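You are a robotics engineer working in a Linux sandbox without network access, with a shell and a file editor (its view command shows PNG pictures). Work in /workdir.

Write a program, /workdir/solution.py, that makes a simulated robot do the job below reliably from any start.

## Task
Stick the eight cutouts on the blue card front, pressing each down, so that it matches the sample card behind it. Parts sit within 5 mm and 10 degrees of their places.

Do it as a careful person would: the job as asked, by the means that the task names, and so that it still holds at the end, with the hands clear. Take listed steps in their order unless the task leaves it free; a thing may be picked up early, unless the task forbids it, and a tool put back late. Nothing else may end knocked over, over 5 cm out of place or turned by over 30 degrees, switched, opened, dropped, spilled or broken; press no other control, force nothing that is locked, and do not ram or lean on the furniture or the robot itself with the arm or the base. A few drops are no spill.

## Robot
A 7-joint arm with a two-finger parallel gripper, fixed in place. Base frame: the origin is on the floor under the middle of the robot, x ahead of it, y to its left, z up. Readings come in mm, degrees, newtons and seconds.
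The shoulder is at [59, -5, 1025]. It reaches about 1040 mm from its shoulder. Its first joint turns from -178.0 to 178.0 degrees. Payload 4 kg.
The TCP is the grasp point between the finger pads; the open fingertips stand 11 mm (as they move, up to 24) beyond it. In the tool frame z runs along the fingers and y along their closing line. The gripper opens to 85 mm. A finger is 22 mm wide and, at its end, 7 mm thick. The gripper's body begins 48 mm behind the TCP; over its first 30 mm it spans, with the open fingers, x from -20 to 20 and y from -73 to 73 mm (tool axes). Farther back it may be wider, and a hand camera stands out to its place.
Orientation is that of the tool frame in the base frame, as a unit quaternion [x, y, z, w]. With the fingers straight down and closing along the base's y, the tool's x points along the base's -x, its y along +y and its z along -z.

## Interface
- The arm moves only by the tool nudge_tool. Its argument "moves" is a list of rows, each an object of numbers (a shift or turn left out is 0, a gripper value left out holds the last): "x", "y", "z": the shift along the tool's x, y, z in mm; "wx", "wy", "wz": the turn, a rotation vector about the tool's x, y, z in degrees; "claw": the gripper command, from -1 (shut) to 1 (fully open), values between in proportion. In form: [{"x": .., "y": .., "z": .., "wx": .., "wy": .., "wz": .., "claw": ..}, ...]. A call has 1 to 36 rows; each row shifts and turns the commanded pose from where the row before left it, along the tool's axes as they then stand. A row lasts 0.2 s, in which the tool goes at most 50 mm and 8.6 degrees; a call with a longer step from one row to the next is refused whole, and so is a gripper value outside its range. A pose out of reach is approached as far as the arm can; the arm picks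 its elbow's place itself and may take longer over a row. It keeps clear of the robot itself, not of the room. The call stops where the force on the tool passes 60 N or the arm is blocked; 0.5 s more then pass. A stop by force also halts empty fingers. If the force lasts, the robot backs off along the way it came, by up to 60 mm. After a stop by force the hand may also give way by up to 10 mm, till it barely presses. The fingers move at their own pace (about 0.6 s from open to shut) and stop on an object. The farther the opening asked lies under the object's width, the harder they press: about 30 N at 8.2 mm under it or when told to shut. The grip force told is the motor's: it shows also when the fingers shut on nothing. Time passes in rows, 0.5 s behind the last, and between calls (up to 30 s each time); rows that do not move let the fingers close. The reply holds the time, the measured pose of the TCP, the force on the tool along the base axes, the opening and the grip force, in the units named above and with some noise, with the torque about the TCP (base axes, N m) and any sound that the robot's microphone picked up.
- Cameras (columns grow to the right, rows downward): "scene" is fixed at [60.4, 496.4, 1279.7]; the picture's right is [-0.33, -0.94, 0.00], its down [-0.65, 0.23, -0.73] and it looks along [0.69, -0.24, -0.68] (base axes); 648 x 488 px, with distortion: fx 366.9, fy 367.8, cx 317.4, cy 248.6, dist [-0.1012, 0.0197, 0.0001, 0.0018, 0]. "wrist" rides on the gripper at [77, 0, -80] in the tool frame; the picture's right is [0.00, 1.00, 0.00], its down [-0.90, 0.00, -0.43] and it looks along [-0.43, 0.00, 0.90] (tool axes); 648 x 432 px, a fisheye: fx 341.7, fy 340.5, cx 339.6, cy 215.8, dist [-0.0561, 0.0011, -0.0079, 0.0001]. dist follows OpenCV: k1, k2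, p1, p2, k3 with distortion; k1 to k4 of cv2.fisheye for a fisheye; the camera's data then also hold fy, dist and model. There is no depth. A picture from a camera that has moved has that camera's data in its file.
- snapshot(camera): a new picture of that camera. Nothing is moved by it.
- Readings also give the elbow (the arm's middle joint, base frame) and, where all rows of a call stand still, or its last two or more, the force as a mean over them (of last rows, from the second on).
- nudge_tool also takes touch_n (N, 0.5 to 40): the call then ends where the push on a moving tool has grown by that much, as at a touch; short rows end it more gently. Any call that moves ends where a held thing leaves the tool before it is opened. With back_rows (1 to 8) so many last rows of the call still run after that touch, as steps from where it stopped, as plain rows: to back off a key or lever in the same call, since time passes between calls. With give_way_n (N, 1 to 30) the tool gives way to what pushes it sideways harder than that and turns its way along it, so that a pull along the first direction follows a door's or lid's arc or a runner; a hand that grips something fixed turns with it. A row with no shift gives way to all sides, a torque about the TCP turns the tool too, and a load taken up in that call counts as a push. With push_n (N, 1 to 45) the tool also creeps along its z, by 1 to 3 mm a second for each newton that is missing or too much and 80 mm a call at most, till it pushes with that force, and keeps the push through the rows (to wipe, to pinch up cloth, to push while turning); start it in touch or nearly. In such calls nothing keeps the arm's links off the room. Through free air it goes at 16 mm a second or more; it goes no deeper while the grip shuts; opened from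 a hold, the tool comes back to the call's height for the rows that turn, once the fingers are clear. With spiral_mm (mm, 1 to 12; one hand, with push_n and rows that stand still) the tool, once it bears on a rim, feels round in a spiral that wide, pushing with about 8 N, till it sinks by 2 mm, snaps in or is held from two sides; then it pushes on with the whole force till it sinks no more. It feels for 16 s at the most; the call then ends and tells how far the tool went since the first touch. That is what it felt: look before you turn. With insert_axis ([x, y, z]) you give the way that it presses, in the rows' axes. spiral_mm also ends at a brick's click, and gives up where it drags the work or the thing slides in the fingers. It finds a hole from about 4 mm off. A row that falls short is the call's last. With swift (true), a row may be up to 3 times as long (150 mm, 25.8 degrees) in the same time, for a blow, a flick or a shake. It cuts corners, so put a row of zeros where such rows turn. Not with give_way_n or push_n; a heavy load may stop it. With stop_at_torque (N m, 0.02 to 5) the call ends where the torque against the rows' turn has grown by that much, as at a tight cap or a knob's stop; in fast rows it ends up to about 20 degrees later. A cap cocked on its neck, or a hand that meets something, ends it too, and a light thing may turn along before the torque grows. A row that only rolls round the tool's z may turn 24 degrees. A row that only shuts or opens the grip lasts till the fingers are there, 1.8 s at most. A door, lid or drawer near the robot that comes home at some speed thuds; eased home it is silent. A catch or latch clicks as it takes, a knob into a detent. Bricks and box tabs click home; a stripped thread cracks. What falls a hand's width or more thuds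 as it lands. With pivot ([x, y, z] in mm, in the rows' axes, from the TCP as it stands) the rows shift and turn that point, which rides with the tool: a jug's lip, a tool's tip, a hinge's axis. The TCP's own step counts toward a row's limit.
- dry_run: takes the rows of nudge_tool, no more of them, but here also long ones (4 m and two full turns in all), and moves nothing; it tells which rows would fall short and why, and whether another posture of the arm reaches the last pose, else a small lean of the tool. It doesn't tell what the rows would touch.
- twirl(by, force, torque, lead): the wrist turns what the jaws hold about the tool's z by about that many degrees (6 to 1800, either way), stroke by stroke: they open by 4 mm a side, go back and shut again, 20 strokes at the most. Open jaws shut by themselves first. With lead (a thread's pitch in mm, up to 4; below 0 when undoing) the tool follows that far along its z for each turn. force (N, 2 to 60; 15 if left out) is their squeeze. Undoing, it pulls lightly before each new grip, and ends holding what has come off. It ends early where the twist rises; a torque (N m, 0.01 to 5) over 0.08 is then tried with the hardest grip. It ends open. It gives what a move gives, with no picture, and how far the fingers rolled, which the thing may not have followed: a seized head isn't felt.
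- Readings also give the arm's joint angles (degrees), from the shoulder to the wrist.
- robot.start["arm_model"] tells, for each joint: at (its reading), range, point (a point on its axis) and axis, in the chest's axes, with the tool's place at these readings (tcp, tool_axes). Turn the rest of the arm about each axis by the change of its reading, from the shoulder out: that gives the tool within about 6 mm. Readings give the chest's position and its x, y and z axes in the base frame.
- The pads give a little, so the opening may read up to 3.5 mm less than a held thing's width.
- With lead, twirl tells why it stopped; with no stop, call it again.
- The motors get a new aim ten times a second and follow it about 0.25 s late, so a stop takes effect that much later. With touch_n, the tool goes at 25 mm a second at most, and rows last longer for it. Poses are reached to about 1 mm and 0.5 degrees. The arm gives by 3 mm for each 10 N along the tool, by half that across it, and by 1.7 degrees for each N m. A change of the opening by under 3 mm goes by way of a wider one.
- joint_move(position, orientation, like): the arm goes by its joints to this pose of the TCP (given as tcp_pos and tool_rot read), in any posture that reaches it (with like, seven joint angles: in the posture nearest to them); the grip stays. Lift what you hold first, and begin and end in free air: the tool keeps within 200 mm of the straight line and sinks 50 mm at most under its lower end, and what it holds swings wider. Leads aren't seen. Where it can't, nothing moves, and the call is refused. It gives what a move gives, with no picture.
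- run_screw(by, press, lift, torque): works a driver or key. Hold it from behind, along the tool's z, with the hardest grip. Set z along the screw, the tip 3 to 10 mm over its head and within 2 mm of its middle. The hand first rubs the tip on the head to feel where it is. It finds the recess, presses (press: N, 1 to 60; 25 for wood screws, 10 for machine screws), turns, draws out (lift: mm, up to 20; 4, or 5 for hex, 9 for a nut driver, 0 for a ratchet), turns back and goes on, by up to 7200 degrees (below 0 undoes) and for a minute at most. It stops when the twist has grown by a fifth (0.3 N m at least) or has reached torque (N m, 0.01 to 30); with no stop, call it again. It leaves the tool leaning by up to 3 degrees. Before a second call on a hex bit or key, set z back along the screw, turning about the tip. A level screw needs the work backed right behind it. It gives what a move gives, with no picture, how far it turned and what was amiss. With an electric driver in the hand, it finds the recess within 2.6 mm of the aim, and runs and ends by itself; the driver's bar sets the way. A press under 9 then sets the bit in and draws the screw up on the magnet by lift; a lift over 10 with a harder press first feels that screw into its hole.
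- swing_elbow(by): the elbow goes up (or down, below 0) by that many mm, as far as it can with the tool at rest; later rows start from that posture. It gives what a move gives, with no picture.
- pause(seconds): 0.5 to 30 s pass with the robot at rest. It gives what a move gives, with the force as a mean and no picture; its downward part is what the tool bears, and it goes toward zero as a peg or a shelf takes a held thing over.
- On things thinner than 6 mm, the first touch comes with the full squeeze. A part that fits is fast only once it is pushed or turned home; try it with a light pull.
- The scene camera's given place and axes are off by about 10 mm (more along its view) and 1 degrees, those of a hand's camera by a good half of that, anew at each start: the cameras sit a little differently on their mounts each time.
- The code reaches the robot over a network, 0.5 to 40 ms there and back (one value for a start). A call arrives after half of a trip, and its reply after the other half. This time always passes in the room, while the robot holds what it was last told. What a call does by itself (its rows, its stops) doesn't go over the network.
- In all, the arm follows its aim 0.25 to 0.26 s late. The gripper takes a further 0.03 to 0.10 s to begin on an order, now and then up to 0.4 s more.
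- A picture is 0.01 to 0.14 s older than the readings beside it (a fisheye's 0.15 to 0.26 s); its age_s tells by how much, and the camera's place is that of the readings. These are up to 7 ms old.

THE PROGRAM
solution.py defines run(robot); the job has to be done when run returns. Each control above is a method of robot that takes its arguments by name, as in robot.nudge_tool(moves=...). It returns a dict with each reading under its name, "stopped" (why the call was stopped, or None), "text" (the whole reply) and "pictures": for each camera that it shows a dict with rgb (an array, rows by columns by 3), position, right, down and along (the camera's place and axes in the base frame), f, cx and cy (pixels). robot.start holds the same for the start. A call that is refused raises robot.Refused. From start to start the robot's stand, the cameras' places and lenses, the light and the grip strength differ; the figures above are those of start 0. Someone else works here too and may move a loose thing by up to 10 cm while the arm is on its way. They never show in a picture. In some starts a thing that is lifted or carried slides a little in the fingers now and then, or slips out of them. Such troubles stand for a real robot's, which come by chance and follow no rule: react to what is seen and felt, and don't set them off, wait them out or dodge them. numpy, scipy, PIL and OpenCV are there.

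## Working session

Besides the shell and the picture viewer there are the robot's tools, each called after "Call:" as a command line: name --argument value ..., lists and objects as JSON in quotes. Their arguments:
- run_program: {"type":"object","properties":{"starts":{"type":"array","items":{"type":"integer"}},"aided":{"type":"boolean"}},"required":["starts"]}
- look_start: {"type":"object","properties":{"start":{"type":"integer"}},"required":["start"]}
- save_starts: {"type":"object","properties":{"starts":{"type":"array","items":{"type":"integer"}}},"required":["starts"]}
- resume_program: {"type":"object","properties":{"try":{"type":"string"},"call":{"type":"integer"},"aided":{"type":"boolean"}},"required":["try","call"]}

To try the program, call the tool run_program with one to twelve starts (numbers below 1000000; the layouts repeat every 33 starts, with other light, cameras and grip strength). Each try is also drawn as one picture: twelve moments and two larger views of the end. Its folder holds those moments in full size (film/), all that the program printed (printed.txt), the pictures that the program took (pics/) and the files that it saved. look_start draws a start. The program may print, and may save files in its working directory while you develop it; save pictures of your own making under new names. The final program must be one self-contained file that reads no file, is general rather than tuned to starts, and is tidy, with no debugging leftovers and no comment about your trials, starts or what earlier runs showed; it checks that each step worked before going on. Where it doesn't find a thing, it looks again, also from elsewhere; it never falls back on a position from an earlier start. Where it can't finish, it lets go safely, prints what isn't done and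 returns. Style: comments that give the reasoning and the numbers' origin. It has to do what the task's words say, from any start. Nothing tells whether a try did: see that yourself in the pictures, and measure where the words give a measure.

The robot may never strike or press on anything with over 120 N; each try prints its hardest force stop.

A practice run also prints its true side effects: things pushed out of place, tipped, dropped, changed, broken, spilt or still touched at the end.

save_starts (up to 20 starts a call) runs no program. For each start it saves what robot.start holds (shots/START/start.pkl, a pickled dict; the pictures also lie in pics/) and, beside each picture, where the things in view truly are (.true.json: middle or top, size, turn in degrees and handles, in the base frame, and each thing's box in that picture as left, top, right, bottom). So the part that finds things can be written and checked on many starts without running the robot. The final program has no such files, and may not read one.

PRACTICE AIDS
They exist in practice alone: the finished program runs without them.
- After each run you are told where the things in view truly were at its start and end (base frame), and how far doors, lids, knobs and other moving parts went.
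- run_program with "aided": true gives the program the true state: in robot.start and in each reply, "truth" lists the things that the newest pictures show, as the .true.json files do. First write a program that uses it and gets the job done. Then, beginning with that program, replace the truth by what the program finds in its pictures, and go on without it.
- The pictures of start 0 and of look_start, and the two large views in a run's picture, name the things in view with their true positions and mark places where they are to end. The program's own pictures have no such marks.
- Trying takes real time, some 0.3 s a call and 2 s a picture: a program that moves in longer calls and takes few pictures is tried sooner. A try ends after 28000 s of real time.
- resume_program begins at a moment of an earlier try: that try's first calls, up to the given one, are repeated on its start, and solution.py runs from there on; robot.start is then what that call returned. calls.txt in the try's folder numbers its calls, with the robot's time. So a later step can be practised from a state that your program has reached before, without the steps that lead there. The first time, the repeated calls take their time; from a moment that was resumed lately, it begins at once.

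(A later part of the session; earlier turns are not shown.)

View /workdir/runs/016_start0/film.png

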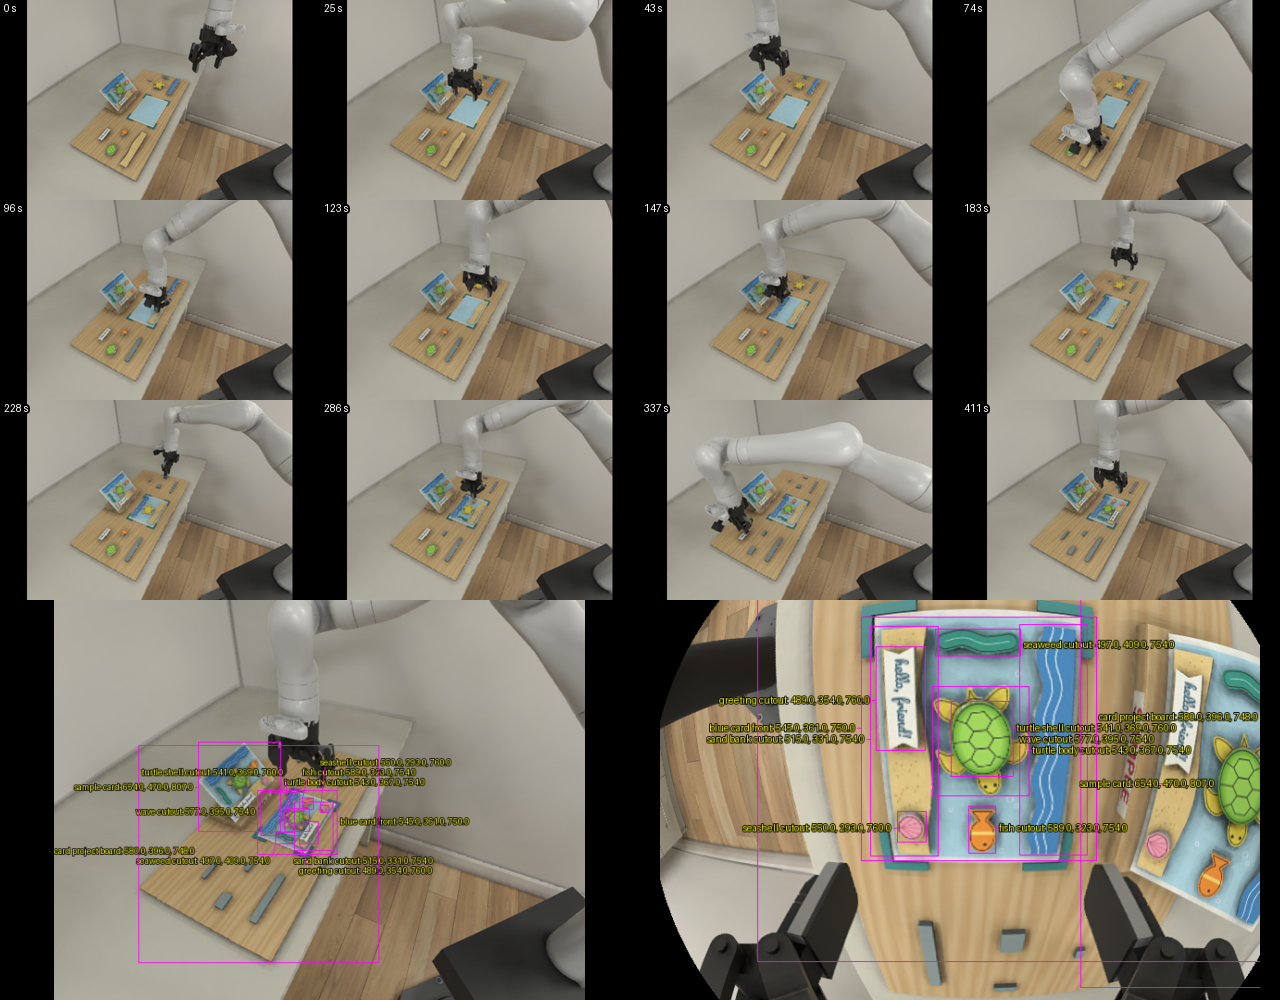

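Call:
run_program --starts '[1,2,7,8,15,18,22,31]' --aided true

```text
start 1: the program ran to its end; ended at 431 s after 271 calls; force stops 0; side effects: none; picture: runs/017_start1/film.png
truly, at the start (base frame, mm): sand bank cutout middle [325.0, 445.0, 759.0], turned -45.0 degrees; wave cutout middle [629.0, 141.0, 759.0], turned -45.0 degrees; turtle body cutout middle [668.0, 216.0, 759.0], turned -45.0 degrees; seaweed cutout middle [731.0, 152.0, 759.0], turned -45.0 degrees; fish cutout middle [410.0, 467.0, 759.0], turned -45.0 degrees; turtle shell cutout middle [346.0, 530.0, 759.0], turned -45.0 degrees; greeting cutout middle [428.0, 548.0, 759.0], turned -45.0 degrees; seashell cutout middle [739.0, 251.0, 759.0], turned -45.0 degrees; blue card front middle [509.0, 325.0, 750.0], turned -45.0 degrees; card project board middle [544.0, 361.0, 748.0], turned -45.0 degrees
truly, at the end (base frame, mm): sand bank cutout middle [478.0, 294.0, 754.0], turned -45.0 degrees; wave cutout middle [543.0, 359.0, 754.0], turned -45.0 degrees; turtle body cutout middle [509.0, 330.0, 754.0], turned -33.0 degrees; seaweed cutout middle [462.0, 374.0, 754.0], turned -45.0 degrees; fish cutout middle [553.0, 287.0, 754.0], turned -45.0 degrees; turtle shell cutout middle [506.0, 333.0, 760.0], turned -36.0 degrees; greeting cutout middle [451.0, 318.0, 760.0], turned -45.0 degrees; seashell cutout middle [515.0, 257.0, 760.0], turned -45.0 degrees; blue card front middle [510.0, 326.0, 750.0], turned -45.0 degrees; card project board middle [545.0, 361.0, 748.0], turned -45.0 degrees; sample card middle [619.0, 435.0, 807.0], turned -45.0 degrees
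 card [509.4 325.6] -45.0
291s pick fish rank 0 angles [-43.3   0.    0. ] err [ 0.7  0.5 -0.8  1.7] width 19.0/19.6
  hand: seen [-0.2  0.1  0.  -1.8] true [-1.6  0.4  1.7 -1.9] 0
  fits fish True seen [-1.6 -0.2  0.   1.2] true [-1.9 -0.1  0.   0.2] card [509.8 325.3] -45.1
  push 12.1 [-2.8, -2.3, 12.1] 780.7
  fits fish True seen [-1.4 -0.   0.   1. ] true [-1.7 -0.3  0.   0.1] card [509.7 325.6] -45.0
327s pick turtle shell rank 0 angles [-44.8   0.    0. ] err [ 0.3 -0.6  0.3  0.2] width 35.7/36.3
  hand: seen [-0.   0.5 -0.   3.1] true [ 0.5  0.4  0.1 -0.2] 3
  fits turtle shell True seen [-0.3  0.8  0.  -2.7] true [ 0.1  1.2  0.  -3.7] card [509.7 325.3] -44.9
  push 12.6 [-3.8, -2.7, 12.6] 786.7
  fits turtle shell True seen [-0.1  0.9  0.  -2.7] true [-0.   0.9  0.  -3.5] card [509.8 325.5] -45.1
363s pick greeting rank 0 angles [-45.1   0.    0. ] err [ 0.1  0.2 -0.6 -0.1] width 18.0/18.0
  hand: seen [-0.1  0.1  0.  -0.3] true [-0.3 -0.3  0.6  0.1] 2
  fits greeting True seen [-1.5 -0.6  0.   0.4] true [-1.9 -0.5  0.   0. ] card [509.6 325.7] -44.9
  push 11.6 [-1.5, -2.1, 11.6] 786.5
  fits greeting True seen [-1.9 -0.7  0.   0.2] true [-1.7 -0.5  0.   0.2] card [509.4 325.7] -45.1
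402s pick seashell rank 0 angles [-134.8    4.     0. ] err [-0.  -0.2 -0.5  0.2] width 19.9/20.3
  not recognised seashell 20 log 52 guess off [ 0.   0.4 -0.7  0.5]
  fits seashell True seen [-0.2  1.   0.   0.8] true [-0.5  1.4  0.   0.1] card [510.  325.9] -45.1
  push 13.0 [-3.7, -2.2, 13.0] 786.4
  fits seashell True seen [-0.4  0.5  0.   1.6] true [0.4 1.1 0.  0.1] card [509.4 325.8] -45.1
  fits sand bank True seen [ 0.5 -0.2  0.   0.1] true [-0.5 -1.1  0.   0. ] card [510.2 325.4] -44.9
  fits wave True seen [ 0.3  1.2  0.  -0.2] true [-0.6  0.8  0.  -0.1] card [510.2 325.4] -44.9
  fits turtle body True seen [-0.2 -0.1  0.  -0.4] true [-0.5 -0.1  0.   0.1] card [510.2 325.4] -44.9
  fits seaweed True seen [ 0.4 -0.2  0.   0.1] true [-0.5  0.   0.   0. ] card [510.2 325.4] -44.9
  fits fish True seen [-1.4 -0.5  0.  -0.1] true [-2.2 -0.7  0.   0.1] card [510.2 325.4] -44.9
  fits turtle shell True seen [ 0.1  0.7  0.  -3.3] true [-0.4  0.8  0.  -3.7] card [510.2 325.4] -44.9
  fits greeting True seen [-1.5 -1.1  0.   0.3] true [-2.6 -0.8  0.   0. ] card [510.2 325.4] -44.9
  fits seashell True seen [ 0.   0.5  0.  -0.8] true [-0.5  0.7  0.  -0.1] card [510.2 325.4] -44.9
All eight cutouts are pressed down in their places.
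robot time 430.9 cpu 35 pictures 56

start 2: the program ran to its end; ended at 448 s after 288 calls; force stops 0; side effects: none; picture: runs/017_start2/film.png
truly, at the start (base frame, mm): sand bank cutout middle [290.0, 481.0, 759.0], turned -45.0 degrees; wave cutout middle [594.0, 177.0, 759.0], turned -45.0 degrees; turtle body cutout middle [632.0, 251.0, 759.0], turned -45.0 degrees; seaweed cutout middle [696.0, 187.0, 759.0], turned -45.0 degrees; fish cutout middle [374.0, 502.0, 759.0], turned -45.0 degrees; turtle shell cutout middle [311.0, 566.0, 759.0], turned -45.0 degrees; greeting cutout middle [392.0, 583.0, 759.0], turned -45.0 degrees; seashell cutout middle [703.0, 286.0, 759.0], turned -45.0 degrees; blue card front middle [474.0, 361.0, 750.0], turned -45.0 degrees; card project board middle [509.0, 396.0, 748.0], turned -45.0 degrees; sample card middle [583.0, 470.0, 807.0], turned -45.0 degrees
truly, at the end (base frame, mm): sand bank cutout middle [443.0, 329.0, 754.0], turned -45.0 degrees; wave cutout middle [506.0, 395.0, 754.0], turned -45.0 degrees; turtle body cutout middle [474.0, 366.0, 754.0], turned -33.0 degrees; seaweed cutout middle [428.0, 409.0, 754.0], turned -45.0 degrees; fish cutout middle [519.0, 321.0, 754.0], turned -45.0 degrees; turtle shell cutout middle [469.0, 369.0, 760.0], turned -34.0 degrees; greeting cutout middle [419.0, 351.0, 760.0], turned -45.0 degrees; seashell cutout middle [480.0, 291.0, 760.0], turned -45.0 degrees; blue card front middle [475.0, 361.0, 750.0], turned -45.0 degrees; card project board middle [509.0, 396.0, 748.0], turned -45.0 degrees; sample card middle [583.0, 470.0, 807.0], turned -45.0 degrees
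1.2 0.  0.3] card [474.4 360.8] -45.0
311s pick fish rank 0 angles [-46.8   0.    0. ] err [ 0.2 -0.4 -0.6 -1.8] width 19.0/19.6
  hand: seen [ 0.  -0.8  0.   0.2] true [-0.2 -1.   1.   0.3] 2
  fits fish True seen [ 0.5  0.2  0.  -0.3] true [ 0.3 -0.6  0.   0.3] card [474.4 361.3] -45.0
  push 12.0 [-2.2, -3.6, 12.0] 780.7
  fits fish True seen [ 0.2 -0.1  0.  -0.6] true [ 0.5 -0.4  0.   0.2] card [474.2 361.3] -45.0
346s pick turtle shell rank 0 angles [-44.9   0.    0. ] err [ 0.5  0.3 -0.2  0.1] width 36.1/36.3
  hand: seen [-0.5  0.5 -0.   1.6] true [-0.9  0.3  0.5 -0.3] 2
  fits turtle shell True seen [-2.1  0.3  0.  -1.6] true [-1.6  0.4  0.  -1.6] card [474.4 361.2] -45.0
  push 12.2 [-1.1, -2.1, 12.2] 786.5
  fits turtle shell True seen [-1.8  0.4  0.  -1.8] true [-1.9  0.2  0.  -1.5] card [474.8 361.2] -45.0
381s pick greeting rank 0 angles [-44.9   0.    0. ] err [-0.1 -0.4  0.   0.1] width 18.2/18.0
  hand: seen [-0.3  1.5 -0.  -0.2] true [ 0.7  1.7  0.4 -0.1] 1
  fits greeting True seen [1.2 0.8 0.  0.5] true [ 1.7  0.7  0.  -0.2] card [474.5 361. ] -45.0
  push 11.9 [-2.3, -2.6, 11.9] 786.6
  fits greeting True seen [1.4 0.9 0.  0.4] true [ 1.6  0.4  0.  -0.1] card [474.8 361. ] -45.0
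420s pick seashell rank 0 angles [-132.2    0.     0. ] err [-0.8  0.3 -0.1  2.8] width 20.0/20.3
  not recognised seashell 20 log 55 guess off [-0.9  0.2 -0.5  3.2]
  fits seashell True seen [ 0.8  0.4  0.  -0.6] true [ 1.3  0.3  0.  -3. ] card [474.3 361.1] -45.0
  push 11.9 [-3.3, -2.3, 11.9] 786.5
  fits seashell True seen [ 0.7  0.4  0.  -1.2] true [ 1.4  0.3  0.  -3. ] card [474.2 361.2] -45.0
  fits sand bank True seen [ 0.4  0.   0.  -0.2] true [ 0.5 -1.1  0.   0.1] card [474.7 361.2] -45.1
  fits wave True seen [-2.1 -0.   0.   0. ] true [-2.  -0.1  0.   0.1] card [474.7 361.2] -45.1
  fits turtle body True seen [-0.3  0.5  0.  -0.1] true [-0.3  0.4  0.   0.1] card [474.7 361.2] -45.1
  fits seaweed True seen [ 1.1  1.4  0.  -0.5] true [0.9 0.6 0.  0.4] card [474.7 361.2] -45.1
  fits fish True seen [-0.  -0.   0.   0.3] true [ 0.  -0.6  0.   0.3] card [474.7 361.2] -45.1
  fits turtle shell True seen [-2.1  0.3  0.  -2.5] true [-1.8  0.2  0.  -1.5] card [474.7 361.2] -45.1
  fits greeting True seen [1.3 0.5 0.  0.3] true [ 1.8  0.4  0.  -0.1] card [474.7 361.2] -45.1
  fits seashell True seen [ 0.9  0.3  0.  -1.1] true [ 1.1  0.   0.  -3. ] card [474.7 361.2] -45.1
All eight cutouts are pressed down in their places.
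robot time 448.0 cpu 40 pictures 59

start 7: the program ran to its end; ended at 1469 s after 899 calls; force stops 1, the hardest at 60 N; side effects: none; picture: runs/017_start7/film.png
truly, at the start (base frame, mm): sand bank cutout middle [361.0, 410.0, 759.0], turned -45.0 degrees; wave cutout middle [665.0, 106.0, 759.0], turned -45.0 degrees; turtle body cutout middle [703.0, 181.0, 759.0], turned -45.0 degrees; seaweed cutout middle [767.0, 116.0, 759.0], turned -45.0 degrees; fish cutout middle [445.0, 432.0, 759.0], turned -45.0 degrees; turtle shell cutout middle [382.0, 495.0, 759.0], turned -45.0 degrees; greeting cutout middle [463.0, 513.0, 759.0], turned -45.0 degrees; seashell cutout middle [774.0, 215.0, 759.0], turned -45.0 degrees; blue card front middle [544.0, 290.0, 750.0], turned -45.0 degrees; card project board middle [580.0, 325.0, 748.0], turned -45.0 degrees
truly, at the end (base frame, mm): sand bank cutout middle [514.0, 258.0, 754.0], turned -45.0 degrees; wave cutout middle [577.0, 322.0, 754.0], turned -44.0 degrees; turtle body cutout middle [544.0, 295.0, 754.0], turned -32.0 degrees; seaweed cutout middle [497.0, 336.0, 754.0], turned -45.0 degrees; fish cutout middle [589.0, 251.0, 754.0], turned -44.0 degrees; turtle shell cutout middle [540.0, 299.0, 760.0], turned -28.0 degrees; greeting cutout middle [488.0, 281.0, 760.0], turned -45.0 degrees; seashell cutout middle [549.0, 222.0, 760.0], turned -45.0 degrees; blue card front middle [545.0, 290.0, 750.0], turned -45.0 degrees; card project board middle [580.0, 325.0, 748.0], turned -45.0 degrees; sample card middle [654.0, 399.0, 807.0], turned -45.0 degrees
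ognised wave 20 log 297 guess off [ 0.6  1.3  0.1 -0.5]
Trying the wave again: it is not between the fingers.
  not recognised wave 15 log 298 guess off [ 0.6  1.3  0.1 -0.5]
  not recognised wave 120 log 298 guess off [ 0.6  1.3  0.1 -0.5]
  not recognised wave 20 log 301 guess off [ 0.4  1.7  0.1 -0.4]
Trying the wave again: it is not between the fingers.
  not recognised wave 15 log 302 guess off [ 0.4  1.7  0.1 -0.4]
  not recognised wave 120 log 302 guess off [ 0.4  1.7  0.1 -0.4]
Trying the wave again: the fingers did not close on it.
   STOP stopped in row 3: the force on the tool passed its limit at 60 N (the readings are from after the stop); the commanded pose is now the measured one
Trying the wave again: a finger met something beside it.
Trying the wave again: a finger met something beside it.
Trying the wave again: the fingers did not close on it.
Trying the wave again: the fingers did not close on it.
Trying the wave again: the fingers did not close on it.
Trying the wave again: a finger met something beside it.
Trying the wave again: the fingers did not close on it.
Trying the wave again: a finger met something beside it.
1419s pick wave rank 4 angles [-43.1   0.    0. ] err [-0.2  0.7  0.1 -0.1] width 24.1/23.9
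  hand: seen [0.3 0.4 0.  0.1] true [-0.1  0.4  0.5 -0.3] 0
  fits wave True seen [ 0.4 -0.8  0.   0.3] true [ 0.  -0.9  0.   0.7] card [545.  289.9] -44.8
  push 10.8 [-3.3, -3.5, 10.8] 780.8
  push 12.0 [-2.4, -2.5, 12.0] 780.6
  push 12.2 [-4.1, -2.6, 12.2] 780.7
  fits wave True seen [ 0.3 -0.6  0.   0.3] true [ 0.3 -1.1  0.   0.7] card [545.  290.3] -44.8
  fits sand bank True seen [ 0.4 -0.1  0.  -0.1] true [ 0.9 -1.   0.  -0.2] card [545.  290.4] -44.7
  fits wave True seen [ 0.6 -0.6  0.   0.2] true [ 0.4 -1.2  0.   0.6] card [545.  290.4] -44.7
  fits turtle body True seen [-0.4  0.8  0.   0.3] true [-0.3 -0.   0.   0.8] card [545.  290.4] -44.7
  fits seaweed True seen [ 1.8 -1.4  0.  -1.4] true [ 1.8 -1.7  0.  -0.3] card [545.  290.4] -44.7
  fits fish True seen [-0.9  0.1  0.  -0.6] true [-0.6 -0.8  0.   0.1] card [545.  290.4] -44.7
  fits turtle shell True seen [-1.3  1.2  0.   3.4] true [-1.4  1.1  0.   4.3] card [545.  290.4] -44.7
  fits greeting True seen [-0.4  0.6  0.  -0.1] true [ 0.2  0.2  0.  -0.4] card [545.  290.4] -44.7
  fits seashell True seen [-0.8  0.2  0.  -0.3] true [-1.3 -0.3  0.   1. ] card [545.  290.4] -44.7
All eight cutouts are pressed down in their places.
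robot time 1469.2 cpu 193 pictures 328

start 8: the program ran to its end; ended at 443 s after 278 calls; force stops 0; side effects: none; picture: runs/017_start8/film.png
truly, at the start (base frame, mm): sand bank cutout middle [361.0, 339.0, 759.0], turned -45.0 degrees; wave cutout middle [665.0, 35.0, 759.0], turned -45.0 degrees; turtle body cutout middle [703.0, 110.0, 759.0], turned -45.0 degrees; seaweed cutout middle [767.0, 46.0, 759.0], turned -45.0 degrees; fish cutout middle [445.0, 361.0, 759.0], turned -45.0 degrees; turtle shell cutout middle [382.0, 424.0, 759.0], turned -45.0 degrees; greeting cutout middle [463.0, 442.0, 759.0], turned -45.0 degrees; seashell cutout middle [774.0, 145.0, 759.0], turned -45.0 degrees
truly, at the end (base frame, mm): sand bank cutout middle [515.0, 187.0, 754.0], turned -45.0 degrees; wave cutout middle [579.0, 253.0, 754.0], turned -45.0 degrees; turtle body cutout middle [545.0, 223.0, 754.0], turned -33.0 degrees; seaweed cutout middle [499.0, 268.0, 754.0], turned -45.0 degrees; fish cutout middle [588.0, 179.0, 754.0], turned -45.0 degrees; turtle shell cutout middle [542.0, 227.0, 760.0], turned -33.0 degrees; greeting cutout middle [487.0, 209.0, 760.0], turned -45.0 degrees; seashell cutout middle [551.0, 151.0, 760.0], turned -44.0 degrees; blue card front middle [546.0, 219.0, 750.0], turned -45.0 degrees; card project board middle [580.0, 255.0, 748.0], turned -45.0 degrees; sample card middle [654.0, 329.0, 807.0], turned -45.0 degrees
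.5
  fits greeting True seen [ 0.4 -1.4  0.   0.2] true [ 0.6 -1.7 -0.2 -0.5] card [545.  219.8] -45.0
389s pick seashell rank 0 angles [-135.4    4.     0. ] err [ 0.3  0.5 -0.6 -0.4] width 20.2/20.3
  hand: seen [-0.  -0.8 -0.   1.2] true [-0.5  0.6  1.   0.9] 4
  fits seashell False seen [-3.4  0.4  0.  -1.3] true [-2.7  0.2 -0.2  0. ] card [544.8 220. ] -45.0
411s pick seashell rank 0 angles [-136.    0.    0.] err [-0.3  0.3 -0.7 -1. ] width 20.0/20.3
  hand: seen [-2.1 -0.2 -0.   1.2] true [-2.1  0.4  1.1  1.8] 1
  fits seashell True seen [0.3 0.7 0.  0.9] true [ 0.4  0.9 -0.2  1. ] card [545.  219.7] -45.0
  push 12.0 [-4.6, -2.4, 12.0] 786.4
  fits seashell True seen [ 0.2  0.7  0.  -0.6] true [ 0.6  0.9 -0.2  1.1] card [545.1 219.9] -45.1
  fits sand bank True seen [2.6 0.1 0.  0.4] true [ 1.2 -0.4 -0.2 -0. ] card [545.5 219.3] -45.0
  fits wave True seen [-0.   1.5  0.  -0.1] true [-0.3  1.5 -0.2  0. ] card [545.5 219.3] -45.0
  fits turtle body True seen [ 0.4 -1.1  0.  -0.1] true [ 0.4 -0.7 -0.2  0. ] card [545.5 219.3] -45.0
  fits seaweed True seen [0.5 1.7 0.  0.8] true [ 0.4  1.4 -0.2  0.1] card [545.5 219.3] -45.0
  fits fish True seen [-0.5 -1.9  0.  -0.5] true [-0.5 -2.1 -0.2 -0.1] card [545.5 219.3] -45.0
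  fits turtle shell True seen [ 0.4  1.4  0.  -1.6] true [ 0.   1.1 -0.2 -0.9] card [545.5 219.3] -45.0
  fits greeting True seen [ 0.4 -2.5  0.   0.2] true [-0.1 -1.7 -0.2 -0.4] card [545.5 219.3] -45.0
  not recognised seashell 15 log 57 guess off [ 0.3 -0.2  0.5 -1.7]
  fits seashell True seen [-0.3  0.9  0.   1. ] true [ 0.4  0.9 -0.2  1. ] card [545.1 219.8] -45.0
  fits sand bank True seen [2.6 0.1 0.  0.3] true [ 1.7 -0.4 -0.2 -0.1] card [545.1 219.7] -44.9
  fits wave True seen [ 0.   1.5  0.  -0.1] true [ 0.3  1.5 -0.2 -0. ] card [545.1 219.7] -44.9
  fits turtle body True seen [ 0.4 -1.   0.  -0.2] true [ 1.  -0.8 -0.2 -0.1] card [545.1 219.7] -44.9
  fits seaweed True seen [ 0.8  1.8  0.  -0.8] true [ 1.   1.5 -0.2  0. ] card [545.1 219.7] -44.9
  fits fish True seen [-0.6 -1.9  0.  -0.4] true [-0.  -2.3 -0.2 -0.2] card [545.1 219.7] -44.9
  fits turtle shell True seen [ 0.5  1.4  0.  -2.4] true [ 0.5  0.9 -0.2 -1. ] card [545.1 219.7] -44.9
  fits greeting True seen [ 0.7 -2.8  0.   0.3] true [ 0.4 -1.7 -0.2 -0.5] card [545.1 219.7] -44.9
  fits seashell True seen [ 0.1  1.   0.  -0.3] true [ 0.3  0.9 -0.2  1. ] card [545.1 219.7] -44.9
All eight cutouts are pressed down in their places.
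robot time 443.4 cpu 45 pictures 60

start 15: the program ran to its end; ended at 898 s after 525 calls; force stops 0; side effects: none; picture: runs/017_start15/film.png
truly, at the start (base frame, mm): sand bank cutout middle [396.0, 375.0, 759.0], turned -45.0 degrees; wave cutout middle [700.0, 71.0, 759.0], turned -45.0 degrees; turtle body cutout middle [739.0, 145.0, 759.0], turned -45.0 degrees; seaweed cutout middle [802.0, 81.0, 759.0], turned -45.0 degrees; fish cutout middle [480.0, 396.0, 759.0], turned -45.0 degrees; turtle shell cutout middle [417.0, 460.0, 759.0], turned -45.0 degrees; greeting cutout middle [499.0, 477.0, 759.0], turned -45.0 degrees; seashell cutout middle [809.0, 180.0, 759.0], turned -45.0 degrees
truly, at the end (base frame, mm): sand bank cutout middle [550.0, 223.0, 754.0], turned -45.0 degrees; wave cutout middle [613.0, 288.0, 754.0], turned -45.0 degrees; turtle body cutout middle [577.0, 259.0, 754.0], turned -33.0 degrees; seaweed cutout middle [533.0, 304.0, 754.0], turned -45.0 degrees; fish cutout middle [625.0, 217.0, 754.0], turned -45.0 degrees; turtle shell cutout middle [576.0, 261.0, 760.0], turned -32.0 degrees; greeting cutout middle [524.0, 246.0, 760.0], turned -45.0 degrees; seashell cutout middle [586.0, 186.0, 760.0], turned -45.0 degrees; blue card front middle [581.0, 255.0, 750.0], turned -45.0 degrees; card project board middle [615.0, 290.0, 748.0], turned -45.0 degrees; sample card middle [689.0, 364.0, 807.0], turned -45.0 degrees
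]
Trying the greeting again: it is not between the fingers.
  not recognised greeting 15 log 137 guess off [-0.7 -1.  -3.1 -0.1]
  not recognised greeting 120 log 137 guess off [-0.7 -1.  -3.1 -0.1]
  fits greeting False seen [-1.5 -2.2  0.  -0.2] true [-0.8 -1.7 -0.1 -0.4] card [580.3 255. ] -44.8
  not recognised greeting 20 log 140 guess off [-0.6 -1.  -2.4  0.2]
Trying the greeting again: it is not between the fingers.
  not recognised greeting 15 log 141 guess off [-0.6 -1.  -2.4  0.2]
  not recognised greeting 120 log 141 guess off [-0.6 -1.  -2.4  0.2]
  not recognised greeting 15 log 143 guess off [-2.3 -0.2 -3.2  0.1]
  not recognised greeting 120 log 143 guess off [-2.3 -0.2 -3.2  0.1]
  not recognised greeting 15 log 145 guess off [-2.9 -0.8 -3.7  0.4]
  not recognised greeting 120 log 145 guess off [-2.9 -0.8 -3.7  0.4]
  not recognised greeting 15 log 156 guess off [-0.5 -2.5 -4.3  0.1]
  not recognised greeting 120 log 156 guess off [-0.5 -2.5 -4.3  0.1]
  fits greeting False seen [-1.2 -2.2  0.  -0.3] true [-0.8 -2.  -0.1 -0.4] card [580.5 255.3] -44.8
858s pick greeting rank 1 angles [-45.1   0.    0. ] err [-0.3  0.   0.9 -0.1] width 18.0/18.0
  hand: seen [-0.9 -0.2 -0.1 -0.2] true [-0.6  0.1 -1.1 -0.5] 0
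  fits greeting True seen [-0.1  0.7  0.   0.4] true [-0.   0.4 -0.1 -0.3] card [580.4 255.1] -44.8
  push 10.8 [-3.9, -2.4, 10.8] 786.5
  not recognised greeting 15 log 162 guess off [-0.7 -0.4 -0.1  0.7]
  not recognised greeting 120 log 162 guess off [-0.7 -0.4 -0.1  0.7]
  fits greeting True seen [0.2 0.6 0.  0.3] true [ 0.7  0.9 -0.1 -0.4] card [580.4 255.3] -44.8
  fits sand bank True seen [ 1.4  0.2  0.  -0.4] true [ 1.1 -0.4 -0.1 -0. ] card [580.6 254.9] -44.9
  fits wave True seen [-0.4  0.4  0.   0. ] true [-0.3  0.1 -0.1 -0.2] card [580.6 254.9] -44.9
  fits turtle body True seen [-2.  -1.6  0.   0. ] true [-1.9 -2.1 -0.1  0.1] card [580.6 254.9] -44.9
  fits seaweed True seen [0.  0.4 0.  0.3] true [-0.4  0.9 -0.1 -0.3] card [580.6 254.9] -44.9
  fits fish True seen [-1.7  0.3  0.   0.1] true [-1.2  0.6 -0.1 -0.1] card [580.6 254.9] -44.9
  fits turtle shell True seen [ 0.2 -0.2  0.   0.4] true [ 0.3 -0.8 -0.1 -0. ] card [580.6 254.9] -44.9
  fits greeting True seen [-0.1  0.2  0.   0.3] true [ 0.4  1.  -0.1 -0.2] card [580.6 254.9] -44.9
  fits seashell True seen [ 0.4  0.4  0.  -0.3] true [ 0.7  0.4 -0.1 -0.7] card [580.6 254.9] -44.9
All eight cutouts are pressed down in their places.
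robot time 897.7 cpu 143 pictures 166

start 18: the program ran to its end; ended at 1278 s after 701 calls; force stops 0; side effects: none; picture: runs/017_start18/film.png
truly, at the start (base frame, mm): sand bank cutout middle [325.0, 445.0, 759.0], turned -45.0 degrees; wave cutout middle [629.0, 141.0, 759.0], turned -45.0 degrees; turtle body cutout middle [668.0, 216.0, 759.0], turned -45.0 degrees; seaweed cutout middle [731.0, 152.0, 759.0], turned -45.0 degrees; fish cutout middle [410.0, 467.0, 759.0], turned -45.0 degrees; turtle shell cutout middle [346.0, 530.0, 759.0], turned -45.0 degrees; greeting cutout middle [428.0, 548.0, 759.0], turned -45.0 degrees; seashell cutout middle [739.0, 251.0, 759.0], turned -45.0 degrees; blue card front middle [509.0, 325.0, 750.0], turned -45.0 degrees; card project board middle [544.0, 361.0, 748.0], turned -45.0 degrees; sample card middle [618.0, 434.0, 807.0], turned -45.0 degrees
truly, at the end (base frame, mm): sand bank cutout middle [480.0, 295.0, 754.0], turned -46.0 degrees; wave cutout middle [542.0, 358.0, 754.0], turned -45.0 degrees; turtle body cutout middle [509.0, 332.0, 754.0], turned -33.0 degrees; seaweed cutout middle [461.0, 375.0, 754.0], turned -45.0 degrees; fish cutout middle [553.0, 288.0, 754.0], turned -44.0 degrees; turtle shell cutout middle [506.0, 333.0, 760.0], turned -30.0 degrees; greeting cutout middle [428.0, 548.0, 759.0], turned -45.0 degrees; seashell cutout middle [514.0, 258.0, 760.0], turned -48.0 degrees; blue card front middle [510.0, 326.0, 750.0], turned -45.0 degrees; card project board middle [545.0, 361.0, 748.0], turned -45.0 degrees; sample card middle [619.0, 435.0, 807.0], turned -45.0 degrees
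n the fingers.
  not recognised greeting 15 log 236 guess off [-0.1 -0.6 -2.7 -0.2]
  not recognised greeting 120 log 236 guess off [-0.1 -0.6 -2.7 -0.2]
  not recognised greeting 20 log 239 guess off [-0.1 -0.5 -2.4 -0. ]
Trying the greeting again: it is not between the fingers.
  not recognised greeting 15 log 240 guess off [-0.1 -0.5 -2.4 -0. ]
  not recognised greeting 120 log 240 guess off [-0.1 -0.5 -2.4 -0. ]
  not recognised greeting 20 log 243 guess off [-0.2 -0.6 -2.6  0.1]
Trying the greeting again: it is not between the fingers.
  not recognised greeting 15 log 244 guess off [-0.2 -0.6 -2.6  0.1]
  not recognised greeting 120 log 244 guess off [-0.2 -0.6 -2.6  0.1]
  not recognised greeting 15 log 246 guess off [-1.9 -0.3 -2.7  0.1]
  not recognised greeting 120 log 246 guess off [-1.9 -0.3 -2.7  0.1]
  not recognised greeting 15 log 248 guess off [-1.6  0.5 -3.   0.3]
  not recognised greeting 120 log 248 guess off [-1.6  0.5 -3.   0.3]
  not recognised greeting 15 log 250 guess off [-1.2  1.3 -2.7  0.5]
  not recognised greeting 120 log 250 guess off [-1.2  1.3 -2.7  0.5]
  not recognised greeting 15 log 260 guess off [ 0.8 -0.9 -3.  -0. ]
  not recognised greeting 120 log 260 guess off [ 0.8 -0.9 -3.  -0. ]
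  not recognised greeting 15 log 262 guess off [-0.2 -1.7 -3.2 -0.5]
  not recognised greeting 120 log 262 guess off [-0.2 -1.7 -3.2 -0.5]
  not recognised greeting 15 log 265 guess off [ 3.8 -0.7 -3.7  0.2]
  not recognised greeting 120 log 265 guess off [ 3.8 -0.7 -3.7  0.2]
  not recognised greeting 15 log 267 guess off [ 1.8  1.3 -3.   0.2]
  not recognised greeting 120 log 267 guess off [ 1.8  1.3 -3.   0.2]
Going on with the others: the greeting was not found.
  fits sand bank True seen [ 1.   0.8  0.  -0.4] true [ 0.7  1.4 -0.1 -0.8] card [509.7 325.6] -45.1
  fits wave True seen [ 0.2 -0.1  0.  -0.3] true [-0.  -0.3 -0.1 -0. ] card [509.7 325.6] -45.1
  fits turtle body True seen [-0.4  1.3  0.  -0.3] true [-0.7  1.6 -0.1  0.3] card [509.7 325.6] -45.1
  fits seaweed True seen [-1.6 -0.2  0.   0.4] true [-1.5  0.3 -0.1  0. ] card [509.7 325.6] -45.1
  fits fish True seen [-2.   0.2  0.   1. ] true [-2.2  0.4 -0.1  0.7] card [509.7 325.6] -45.1
  fits turtle shell True seen [0.7 0.6 0.  1.7] true [ 0.3  0.8 -0.1  1.6] card [509.7 325.6] -45.1
  fits seashell True seen [-1.3  1.   0.  -1.2] true [-1.2  1.2 -0.1 -6.5] card [509.7 325.6] -45.1
Stopped: not in place: greeting. Not done: greeting.
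robot time 1278.1 cpu 260 pictures 275

start 22: the program ran to its end; ended at 455 s after 292 calls; force stops 0; side effects: none; picture: runs/017_start22/film.png
truly, at the start (base frame, mm): sand bank cutout middle [396.0, 445.0, 759.0], turned -45.0 degrees; wave cutout middle [700.0, 141.0, 759.0], turned -45.0 degrees; turtle body cutout middle [739.0, 216.0, 759.0], turned -45.0 degrees; seaweed cutout middle [802.0, 152.0, 759.0], turned -45.0 degrees; fish cutout middle [480.0, 467.0, 759.0], turned -45.0 degrees; turtle shell cutout middle [417.0, 530.0, 759.0], turned -45.0 degrees; greeting cutout middle [499.0, 548.0, 759.0], turned -45.0 degrees; seashell cutout middle [809.0, 251.0, 759.0], turned -45.0 degrees
truly, at the end (base frame, mm): sand bank cutout middle [550.0, 294.0, 754.0], turned -46.0 degrees; wave cutout middle [614.0, 358.0, 754.0], turned -45.0 degrees; turtle body cutout middle [579.0, 331.0, 754.0], turned -33.0 degrees; seaweed cutout middle [531.0, 375.0, 754.0], turned -46.0 degrees; fish cutout middle [626.0, 287.0, 754.0], turned -45.0 degrees; turtle shell cutout middle [576.0, 333.0, 760.0], turned -32.0 degrees; greeting cutout middle [524.0, 319.0, 760.0], turned -45.0 degrees; seashell cutout middle [587.0, 256.0, 760.0], turned -47.0 degrees; blue card front middle [581.0, 326.0, 750.0], turned -45.0 degrees; card project board middle [616.0, 361.0, 748.0], turned -45.0 degrees; sample card middle [689.0, 435.0, 807.0], turned -45.0 degrees
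44.9
  push 12.0 [-5.1, -2.4, 12.0] 780.8
  fits fish True seen [-0.5  1.2  0.   1.6] true [-1.1  1.  -0.2  0. ] card [580.4 326.2] -45.0
334s pick turtle shell rank 0 angles [-44.9   0.    0. ] err [-0.3 -0.4  0.9  0.1] width 36.2/36.3
  hand: seen [-0.   1.6 -0.   4. ] true [-0.   1.5 -0.4 -1.2] 4
  fits turtle shell False seen [-0.3 -0.5  0.  -5.9] true [-0.1 -0.5 -0.2 -5.4] card [580.9 325.6] -44.9
353s pick turtle shell rank 0 angles [-38.3   0.    0. ] err [-0.2  0.1 -0.2 -0.3] width 36.0/36.3
  hand: seen [-0.  -0.3  0.   0. ] true [ 0.1 -0.   0.6  0.9] 0
  fits turtle shell True seen [-0.7  0.6  0.   1.5] true [-0.7  0.9 -0.2  0.7] card [580.6 326.1] -45.0
  push 12.2 [-3.8, -2.9, 12.2] 786.7
  fits turtle shell True seen [-0.7  0.7  0.   1.1] true [-0.3 -0.1 -0.2  0.6] card [580.8 326.2] -45.0
387s pick greeting rank 0 angles [-45.2   0.    0. ] err [-0.1  0.3 -0.4 -0.2] width 18.4/18.0
  hand: seen [ 0.   0.1  0.  -0.3] true [-0.8  0.3  1.1  0.2] 6
  fits greeting True seen [-1.6  1.6  0.  -0.1] true [-1.7  2.1 -0.2  0.1] card [580.2 325.7] -44.9
  push 11.6 [-2.2, -2.5, 11.6] 786.5
  fits greeting True seen [-1.7  2.7  0.  -0. ] true [-0.8  2.  -0.2  0.1] card [580.7 326.3] -44.9
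425s pick seashell rank 0 angles [-133.2   18.     0. ] err [-0.2  0.4 -0.   1.8] width 20.1/20.3
  not recognised seashell 20 log 56 guess off [ 1.2 -0.1 -0.4  2.2]
  fits seashell True seen [ 1.3  0.5  0.  -0.7] true [ 1.1  0.2 -0.2 -2.4] card [580.5 326.1] -44.9
  push 12.1 [-3.7, -2.0, 12.1] 786.4
  fits seashell True seen [ 1.2  0.6  0.  -1.4] true [ 2.   0.9 -0.2 -2.3] card [580.4 326.2] -44.9
  fits sand bank True seen [ 1.   0.1  0.  -0.5] true [ 0.6 -0.6 -0.2 -0.9] card [581.2 325.9] -45.0
  fits wave True seen [ 0.2  0.7  0.  -0.1] true [ 0.5 -0.1 -0.2 -0. ] card [581.2 325.9] -45.0
  fits turtle body True seen [-1.3  0.1  0.  -0.3] true [-1.5 -0.2 -0.2  0.2] card [581.2 325.9] -45.0
  fits seaweed True seen [-2.1 -0.4  0.  -0.4] true [-2.3 -0.9 -0.2 -1. ] card [581.2 325.9] -45.0
  fits fish True seen [-0.7  1.   0.   0.4] true [-0.4  0.7 -0.2  0. ] card [581.2 325.9] -45.0
  fits turtle shell True seen [-0.5  0.6  0.   1. ] true [-0.8 -0.1 -0.2  0.7] card [581.2 325.9] -45.0
  fits greeting True seen [-1.5  1.6  0.   0. ] true [-1.4  1.9 -0.2  0.2] card [581.2 325.9] -45.0
  fits seashell True seen [ 1.6  0.5  0.  -2.5] true [ 1.3  0.7 -0.2 -2.3] card [581.2 325.9] -45.0
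All eight cutouts are pressed down in their places.
robot time 455.4 cpu 39 pictures 60

start 31: the program ran to its end; ended at 808 s after 449 calls; force stops 0; side effects: none; picture: runs/017_start31/film.png
truly, at the start (base frame, mm): sand bank cutout middle [361.0, 410.0, 759.0], turned -45.0 degrees; wave cutout middle [665.0, 106.0, 759.0], turned -45.0 degrees; turtle body cutout middle [703.0, 181.0, 759.0], turned -45.0 degrees; seaweed cutout middle [767.0, 116.0, 759.0], turned -45.0 degrees; fish cutout middle [445.0, 432.0, 759.0], turned -45.0 degrees; turtle shell cutout middle [382.0, 495.0, 759.0], turned -45.0 degrees; greeting cutout middle [463.0, 513.0, 759.0], turned -45.0 degrees; seashell cutout middle [774.0, 215.0, 759.0], turned -45.0 degrees
truly, at the end (base frame, mm): sand bank cutout middle [515.0, 259.0, 754.0], turned -46.0 degrees; wave cutout middle [579.0, 322.0, 754.0], turned -45.0 degrees; turtle body cutout middle [544.0, 295.0, 754.0], turned -33.0 degrees; seaweed cutout middle [499.0, 337.0, 754.0], turned -46.0 degrees; fish cutout middle [588.0, 251.0, 754.0], turned -45.0 degrees; turtle shell cutout middle [541.0, 299.0, 760.0], turned -31.0 degrees; greeting cutout middle [489.0, 280.0, 760.0], turned -45.0 degrees; seashell cutout middle [551.0, 222.0, 760.0], turned -45.0 degrees; blue card front middle [546.0, 290.0, 750.0], turned -45.0 degrees; card project board middle [580.0, 325.0, 748.0], turned -45.0 degrees; sample card middle [654.0, 399.0, 807.0], turned -45.0 degrees
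gnised greeting 120 log 110 guess off [ 0.1 -1.3 -3.8  0.4]
  fits greeting False seen [-0.7  2.4  0.   0.1] true [-0.9  3.3 -0.1 -0.3] card [545.8 289.2] -45.1
  not recognised greeting 20 log 113 guess off [ 0.3 -1.6 -3.5  0.4]
Trying the greeting again: it is not between the fingers.
  not recognised greeting 15 log 114 guess off [ 0.3 -1.6 -3.5  0.4]
  not recognised greeting 120 log 114 guess off [ 0.3 -1.6 -3.5  0.4]
  fits greeting False seen [-0.5  2.4  0.   0. ] true [-0.6  3.2 -0.1 -0.3] card [545.7 289.6] -45.0
696s pick greeting rank 2 angles [-44.5   0.    0. ] err [ 0.4 -0.4  0.2  0.5] width 18.0/18.0
  hand: seen [ 0.  -0.8 -0.1 -0.1] true [-0.9 -0.7  0.2 -0.5] 0
  not recognised greeting 15 log 119 guess off [-0.2 -1.   0.1 -0.1]
  not recognised greeting 120 log 119 guess off [-0.2 -1.   0.1 -0.1]
  fits greeting True seen [ 0.8 -0.   0.  -0.2] true [ 0.9  0.3 -0.1 -0.4] card [545.6 289.8] -45.0
  push 11.3 [-2.8, -2.8, 11.3] 786.5
  not recognised greeting 15 log 122 guess off [-0.1 -0.9 -3.3  0.2]
  not recognised greeting 120 log 122 guess off [-0.1 -0.9 -3.3  0.2]
  not recognised greeting 15 log 124 guess off [-1.6  0.1 -3.6  0.2]
  not recognised greeting 120 log 124 guess off [-1.6  0.1 -3.6  0.2]
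  not recognised greeting 15 log 126 guess off [-2.7 -0.4 -3.9 -0.2]
  not recognised greeting 120 log 126 guess off [-2.7 -0.4 -3.9 -0.2]
  not recognised greeting 15 log 137 guess off [-0.1 -2.2 -4.2 -0.6]
  not recognised greeting 120 log 137 guess off [-0.1 -2.2 -4.2 -0.6]
  fits greeting True seen [ 0.6  0.1  0.  -0.4] true [ 1.   0.2 -0.1 -0.4] card [545.6 289.8] -45.0
  fits sand bank True seen [-0.1  0.7  0.  -0.3] true [ 0.8  0.2 -0.1 -0.7] card [545.6 290.3] -45.1
  fits wave True seen [0.8 0.5 0.  0. ] true [ 1.3  0.1 -0.1  0. ] card [545.6 290.3] -45.1
  fits turtle body True seen [-0.4  0.1  0.  -0.2] true [-0.4 -0.3 -0.1  0.3] card [545.6 290.3] -45.1
  fits seaweed True seen [ 2.1 -0.4  0.  -0.8] true [ 1.8 -0.2 -0.1 -0.8] card [545.6 290.3] -45.1
  fits fish True seen [-1.2 -1.1  0.  -1.4] true [-1.6 -1.3 -0.1 -0.3] card [545.6 290.3] -45.1
  fits turtle shell True seen [-0.3  1.4  0.   4. ] true [-0.9  1.4 -0.1  1.6] card [545.6 290.3] -45.1
  fits greeting True seen [ 1.  -0.2  0.  -0.2] true [ 1.4 -0.1 -0.1 -0.3] card [545.6 290.3] -45.1
  fits seashell True seen [0.5 0.9 0.  0.4] true [ 0.2  1.2 -0.1 -0.7] card [545.6 290.3] -45.1
All eight cutouts are pressed down in their places.
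robot time 808.2 cpu 121 pictures 141
```

```bash
cd /workdir; grep -v "fits\|push" runs/017_start7/printed.txt | cut -c1-170 | head -60; grep -n "STOP" -B6 runs/017_start7/printed.txt | cut -c1-170
```

```text
card [542.3 302.  762.6] -44.849958920112854
felt [542.3 302.  751. ]
cal [544.5 289.9 751. ] -45.03 mount [ 69.3  -5.7 -69.4] tint [ 96.1  98.  105.9]
sample [ -0.2 162.   65.9]  bank[ -0.1 -43.9   6.   -0.1] wave[ 0.1 46.2  6.   0. ]  body[-3.7  2.6  6.  11.9] aweed[-68.    0.3   6.    0. ] fish[59.6  3.7  6.   0.6] sh
survey  bank[-0.4 -1.  -2.3  0.3] wave[-0.3 -0.9 -2.1  0.3]  body[ 1.4 -0.  -4.  -0.2] aweed[ 1.5 -0.1 -2.9 -0.3] fish[ 1.6 -0.3 -3.2 -1.3] shell[ 0.3 -0.1 -2.4  0.8] eti
73s pick sand bank rank 0 angles [-45.   0.   0.] err [-0.4 -0.1 -0.4 -0. ] width 28.2/27.8
  hand: seen [-0.2 -0.1  0.  -0.4] true [-0.3 -0.7  0.5  0. ] 1
131s pick wave rank 0 angles [-45.1   0.    0. ] err [-0.1  0.1  0.4 -0.1] width 22.9/22.3
   STOP stopped in row 7: the held thing left the tool; the commanded pose is now the measured one
Trying the wave again: it slipped out of the fingers.
  not recognised wave 15 log 19 guess off [-124.2   48.1   -3.     1.2]
Trying the wave again: the fingers did not close on it.
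  not recognised wave 15 log 22 guess off [-1.6  4.8 -4.7 -0.9]
  not recognised wave 120 log 22 guess off [-1.6  4.8 -4.7 -0.9]
  not recognised wave 20 log 27 guess off [ 0.2  1.4 -1.1 -0.1]
Trying the wave again: it is not between the fingers.
  not recognised wave 20 log 29 guess off [-0.4  0.  -1.7 -0.1]
Trying the wave again: it is not between the fingers.
  not recognised wave 15 log 30 guess off [-0.4  0.  -1.7 -0.1]
  not recognised wave 120 log 30 guess off [-0.4  0.  -1.7 -0.1]
Trying the wave again: the fingers did not close on it.
  not recognised wave 15 log 36 guess off [ 0.6 -4.9  0.9 -1. ]
  not recognised wave 120 log 36 guess off [ 0.6 -4.9  0.9 -1. ]
  not recognised wave 20 log 41 guess off [ 0.3  1.4  1.5 -0.2]
Trying the wave again: it is not between the fingers.
  not recognised wave 15 log 42 guess off [ 0.3  1.4  1.5 -0.2]
  not recognised wave 120 log 42 guess off [ 0.3  1.4  1.5 -0.2]
  not recognised wave 20 log 45 guess off [ 0.1  0.9  0.1 -0.2]
Trying the wave again: it is not between the fingers.
  not recognised wave 15 log 46 guess off [ 0.1  0.9  0.1 -0.2]
  not recognised wave 120 log 46 guess off [ 0.1  0.9  0.1 -0.2]
  not recognised wave 20 log 51 guess off [ 0.3  1.6  1.3 -0.4]
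Trying the wave again: it is not between the fingers.
  not recognised wave 15 log 52 guess off [ 0.3  1.6  1.3 -0.4]
  not recognised wave 120 log 52 guess off [ 0.3  1.6  1.3 -0.4]
  not recognised wave 20 log 55 guess off [ 0.3  1.   0.1 -0.3]
Trying the wave again: it is not between the fingers.
  not recognised wave 15 log 56 guess off [ 0.3  1.   0.1 -0.3]
  not recognised wave 120 log 56 guess off [ 0.3  1.   0.1 -0.3]
  not recognised wave 20 log 61 guess off [ 0.   1.3  1.4 -0.2]
Trying the wave again: it is not between the fingers.
  not recognised wave 15 log 62 guess off [ 0.   1.3  1.4 -0.2]
  not recognised wave 120 log 62 guess off [ 0.   1.3  1.4 -0.2]
  not recognised wave 20 log 67 guess off [-0.1  1.3  1.5 -0.3]
Trying the wave again: it is not between the fingers.
  not recognised wave 15 log 68 guess off [-0.1  1.3  1.5 -0.3]
  not recognised wave 120 log 68 guess off [-0.1  1.3  1.5 -0.3]
  not recognised wave 20 log 73 guess off [ 0.4  1.6  1.3 -0.3]
Trying the wave again: it is not between the fingers.
  not recognised wave 15 log 74 guess off [ 0.4  1.6  1.3 -0.3]
  not recognised wave 120 log 74 guess off [ 0.4  1.6  1.3 -0.3]
  not recognised wave 20 log 79 guess off [ 0.2  1.1  1.5 -0.3]
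Trying the wave again: it is not between the fingers.
  not recognised wave 15 log 80 guess off [ 0.2  1.1  1.5 -0.3]
  not recognised wave 120 log 80 guess off [ 0.2  1.1  1.5 -0.3]
  not recognised wave 20 log 85 guess off [ 0.1  1.3  1.3 -0.3]
Trying the wave again: it is not between the fingers.
  not recognised wave 15 log 86 guess off [ 0.1  1.3  1.3 -0.3]
  not recognised wave 120 log 86 guess off [ 0.1  1.3  1.3 -0.3]
  not recognised wave 20 log 91 guess off [ 0.3  1.4  1.5 -0.3]
8-  fits sand bank True seen [ 0.6 -0.5  0.  -0.2] true [ 1.1 -0.4  0.   0.2] card [544.7 290.1] -45.1
9-  push 13.2 [-3.7, -2.3, 13.2] 780.6
10-  push 11.7 [-2.6, -2.7, 11.7] 780.4
11-  push 12.6 [-3.7, -1.7, 12.6] 780.4
12-  fits sand bank True seen [ 0.4 -0.5  0.  -0.2] true [ 1.4 -0.4  0.   0.2] card [544.5 290.2] -45.1
13-131s pick wave rank 0 angles [-45.1   0.    0. ] err [-0.1  0.1  0.4 -0.1] width 22.9/22.3
14:   STOP stopped in row 7: the held thing left the tool; the commanded pose is now the measured one
--
237-  not recognised wave 120 log 298 guess off [ 0.6  1.3  0.1 -0.5]
238-  not recognised wave 20 log 301 guess off [ 0.4  1.7  0.1 -0.4]
239-Trying the wave again: it is not between the fingers.
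240-  not recognised wave 15 log 302 guess off [ 0.4  1.7  0.1 -0.4]
241-  not recognised wave 120 log 302 guess off [ 0.4  1.7  0.1 -0.4]
242-Trying the wave again: the fingers did not close on it.
243:   STOP stopped in row 3: the force on the tool passed its limit at 60 N (the readings are from after the stop); the commanded pose is now the measured one
```

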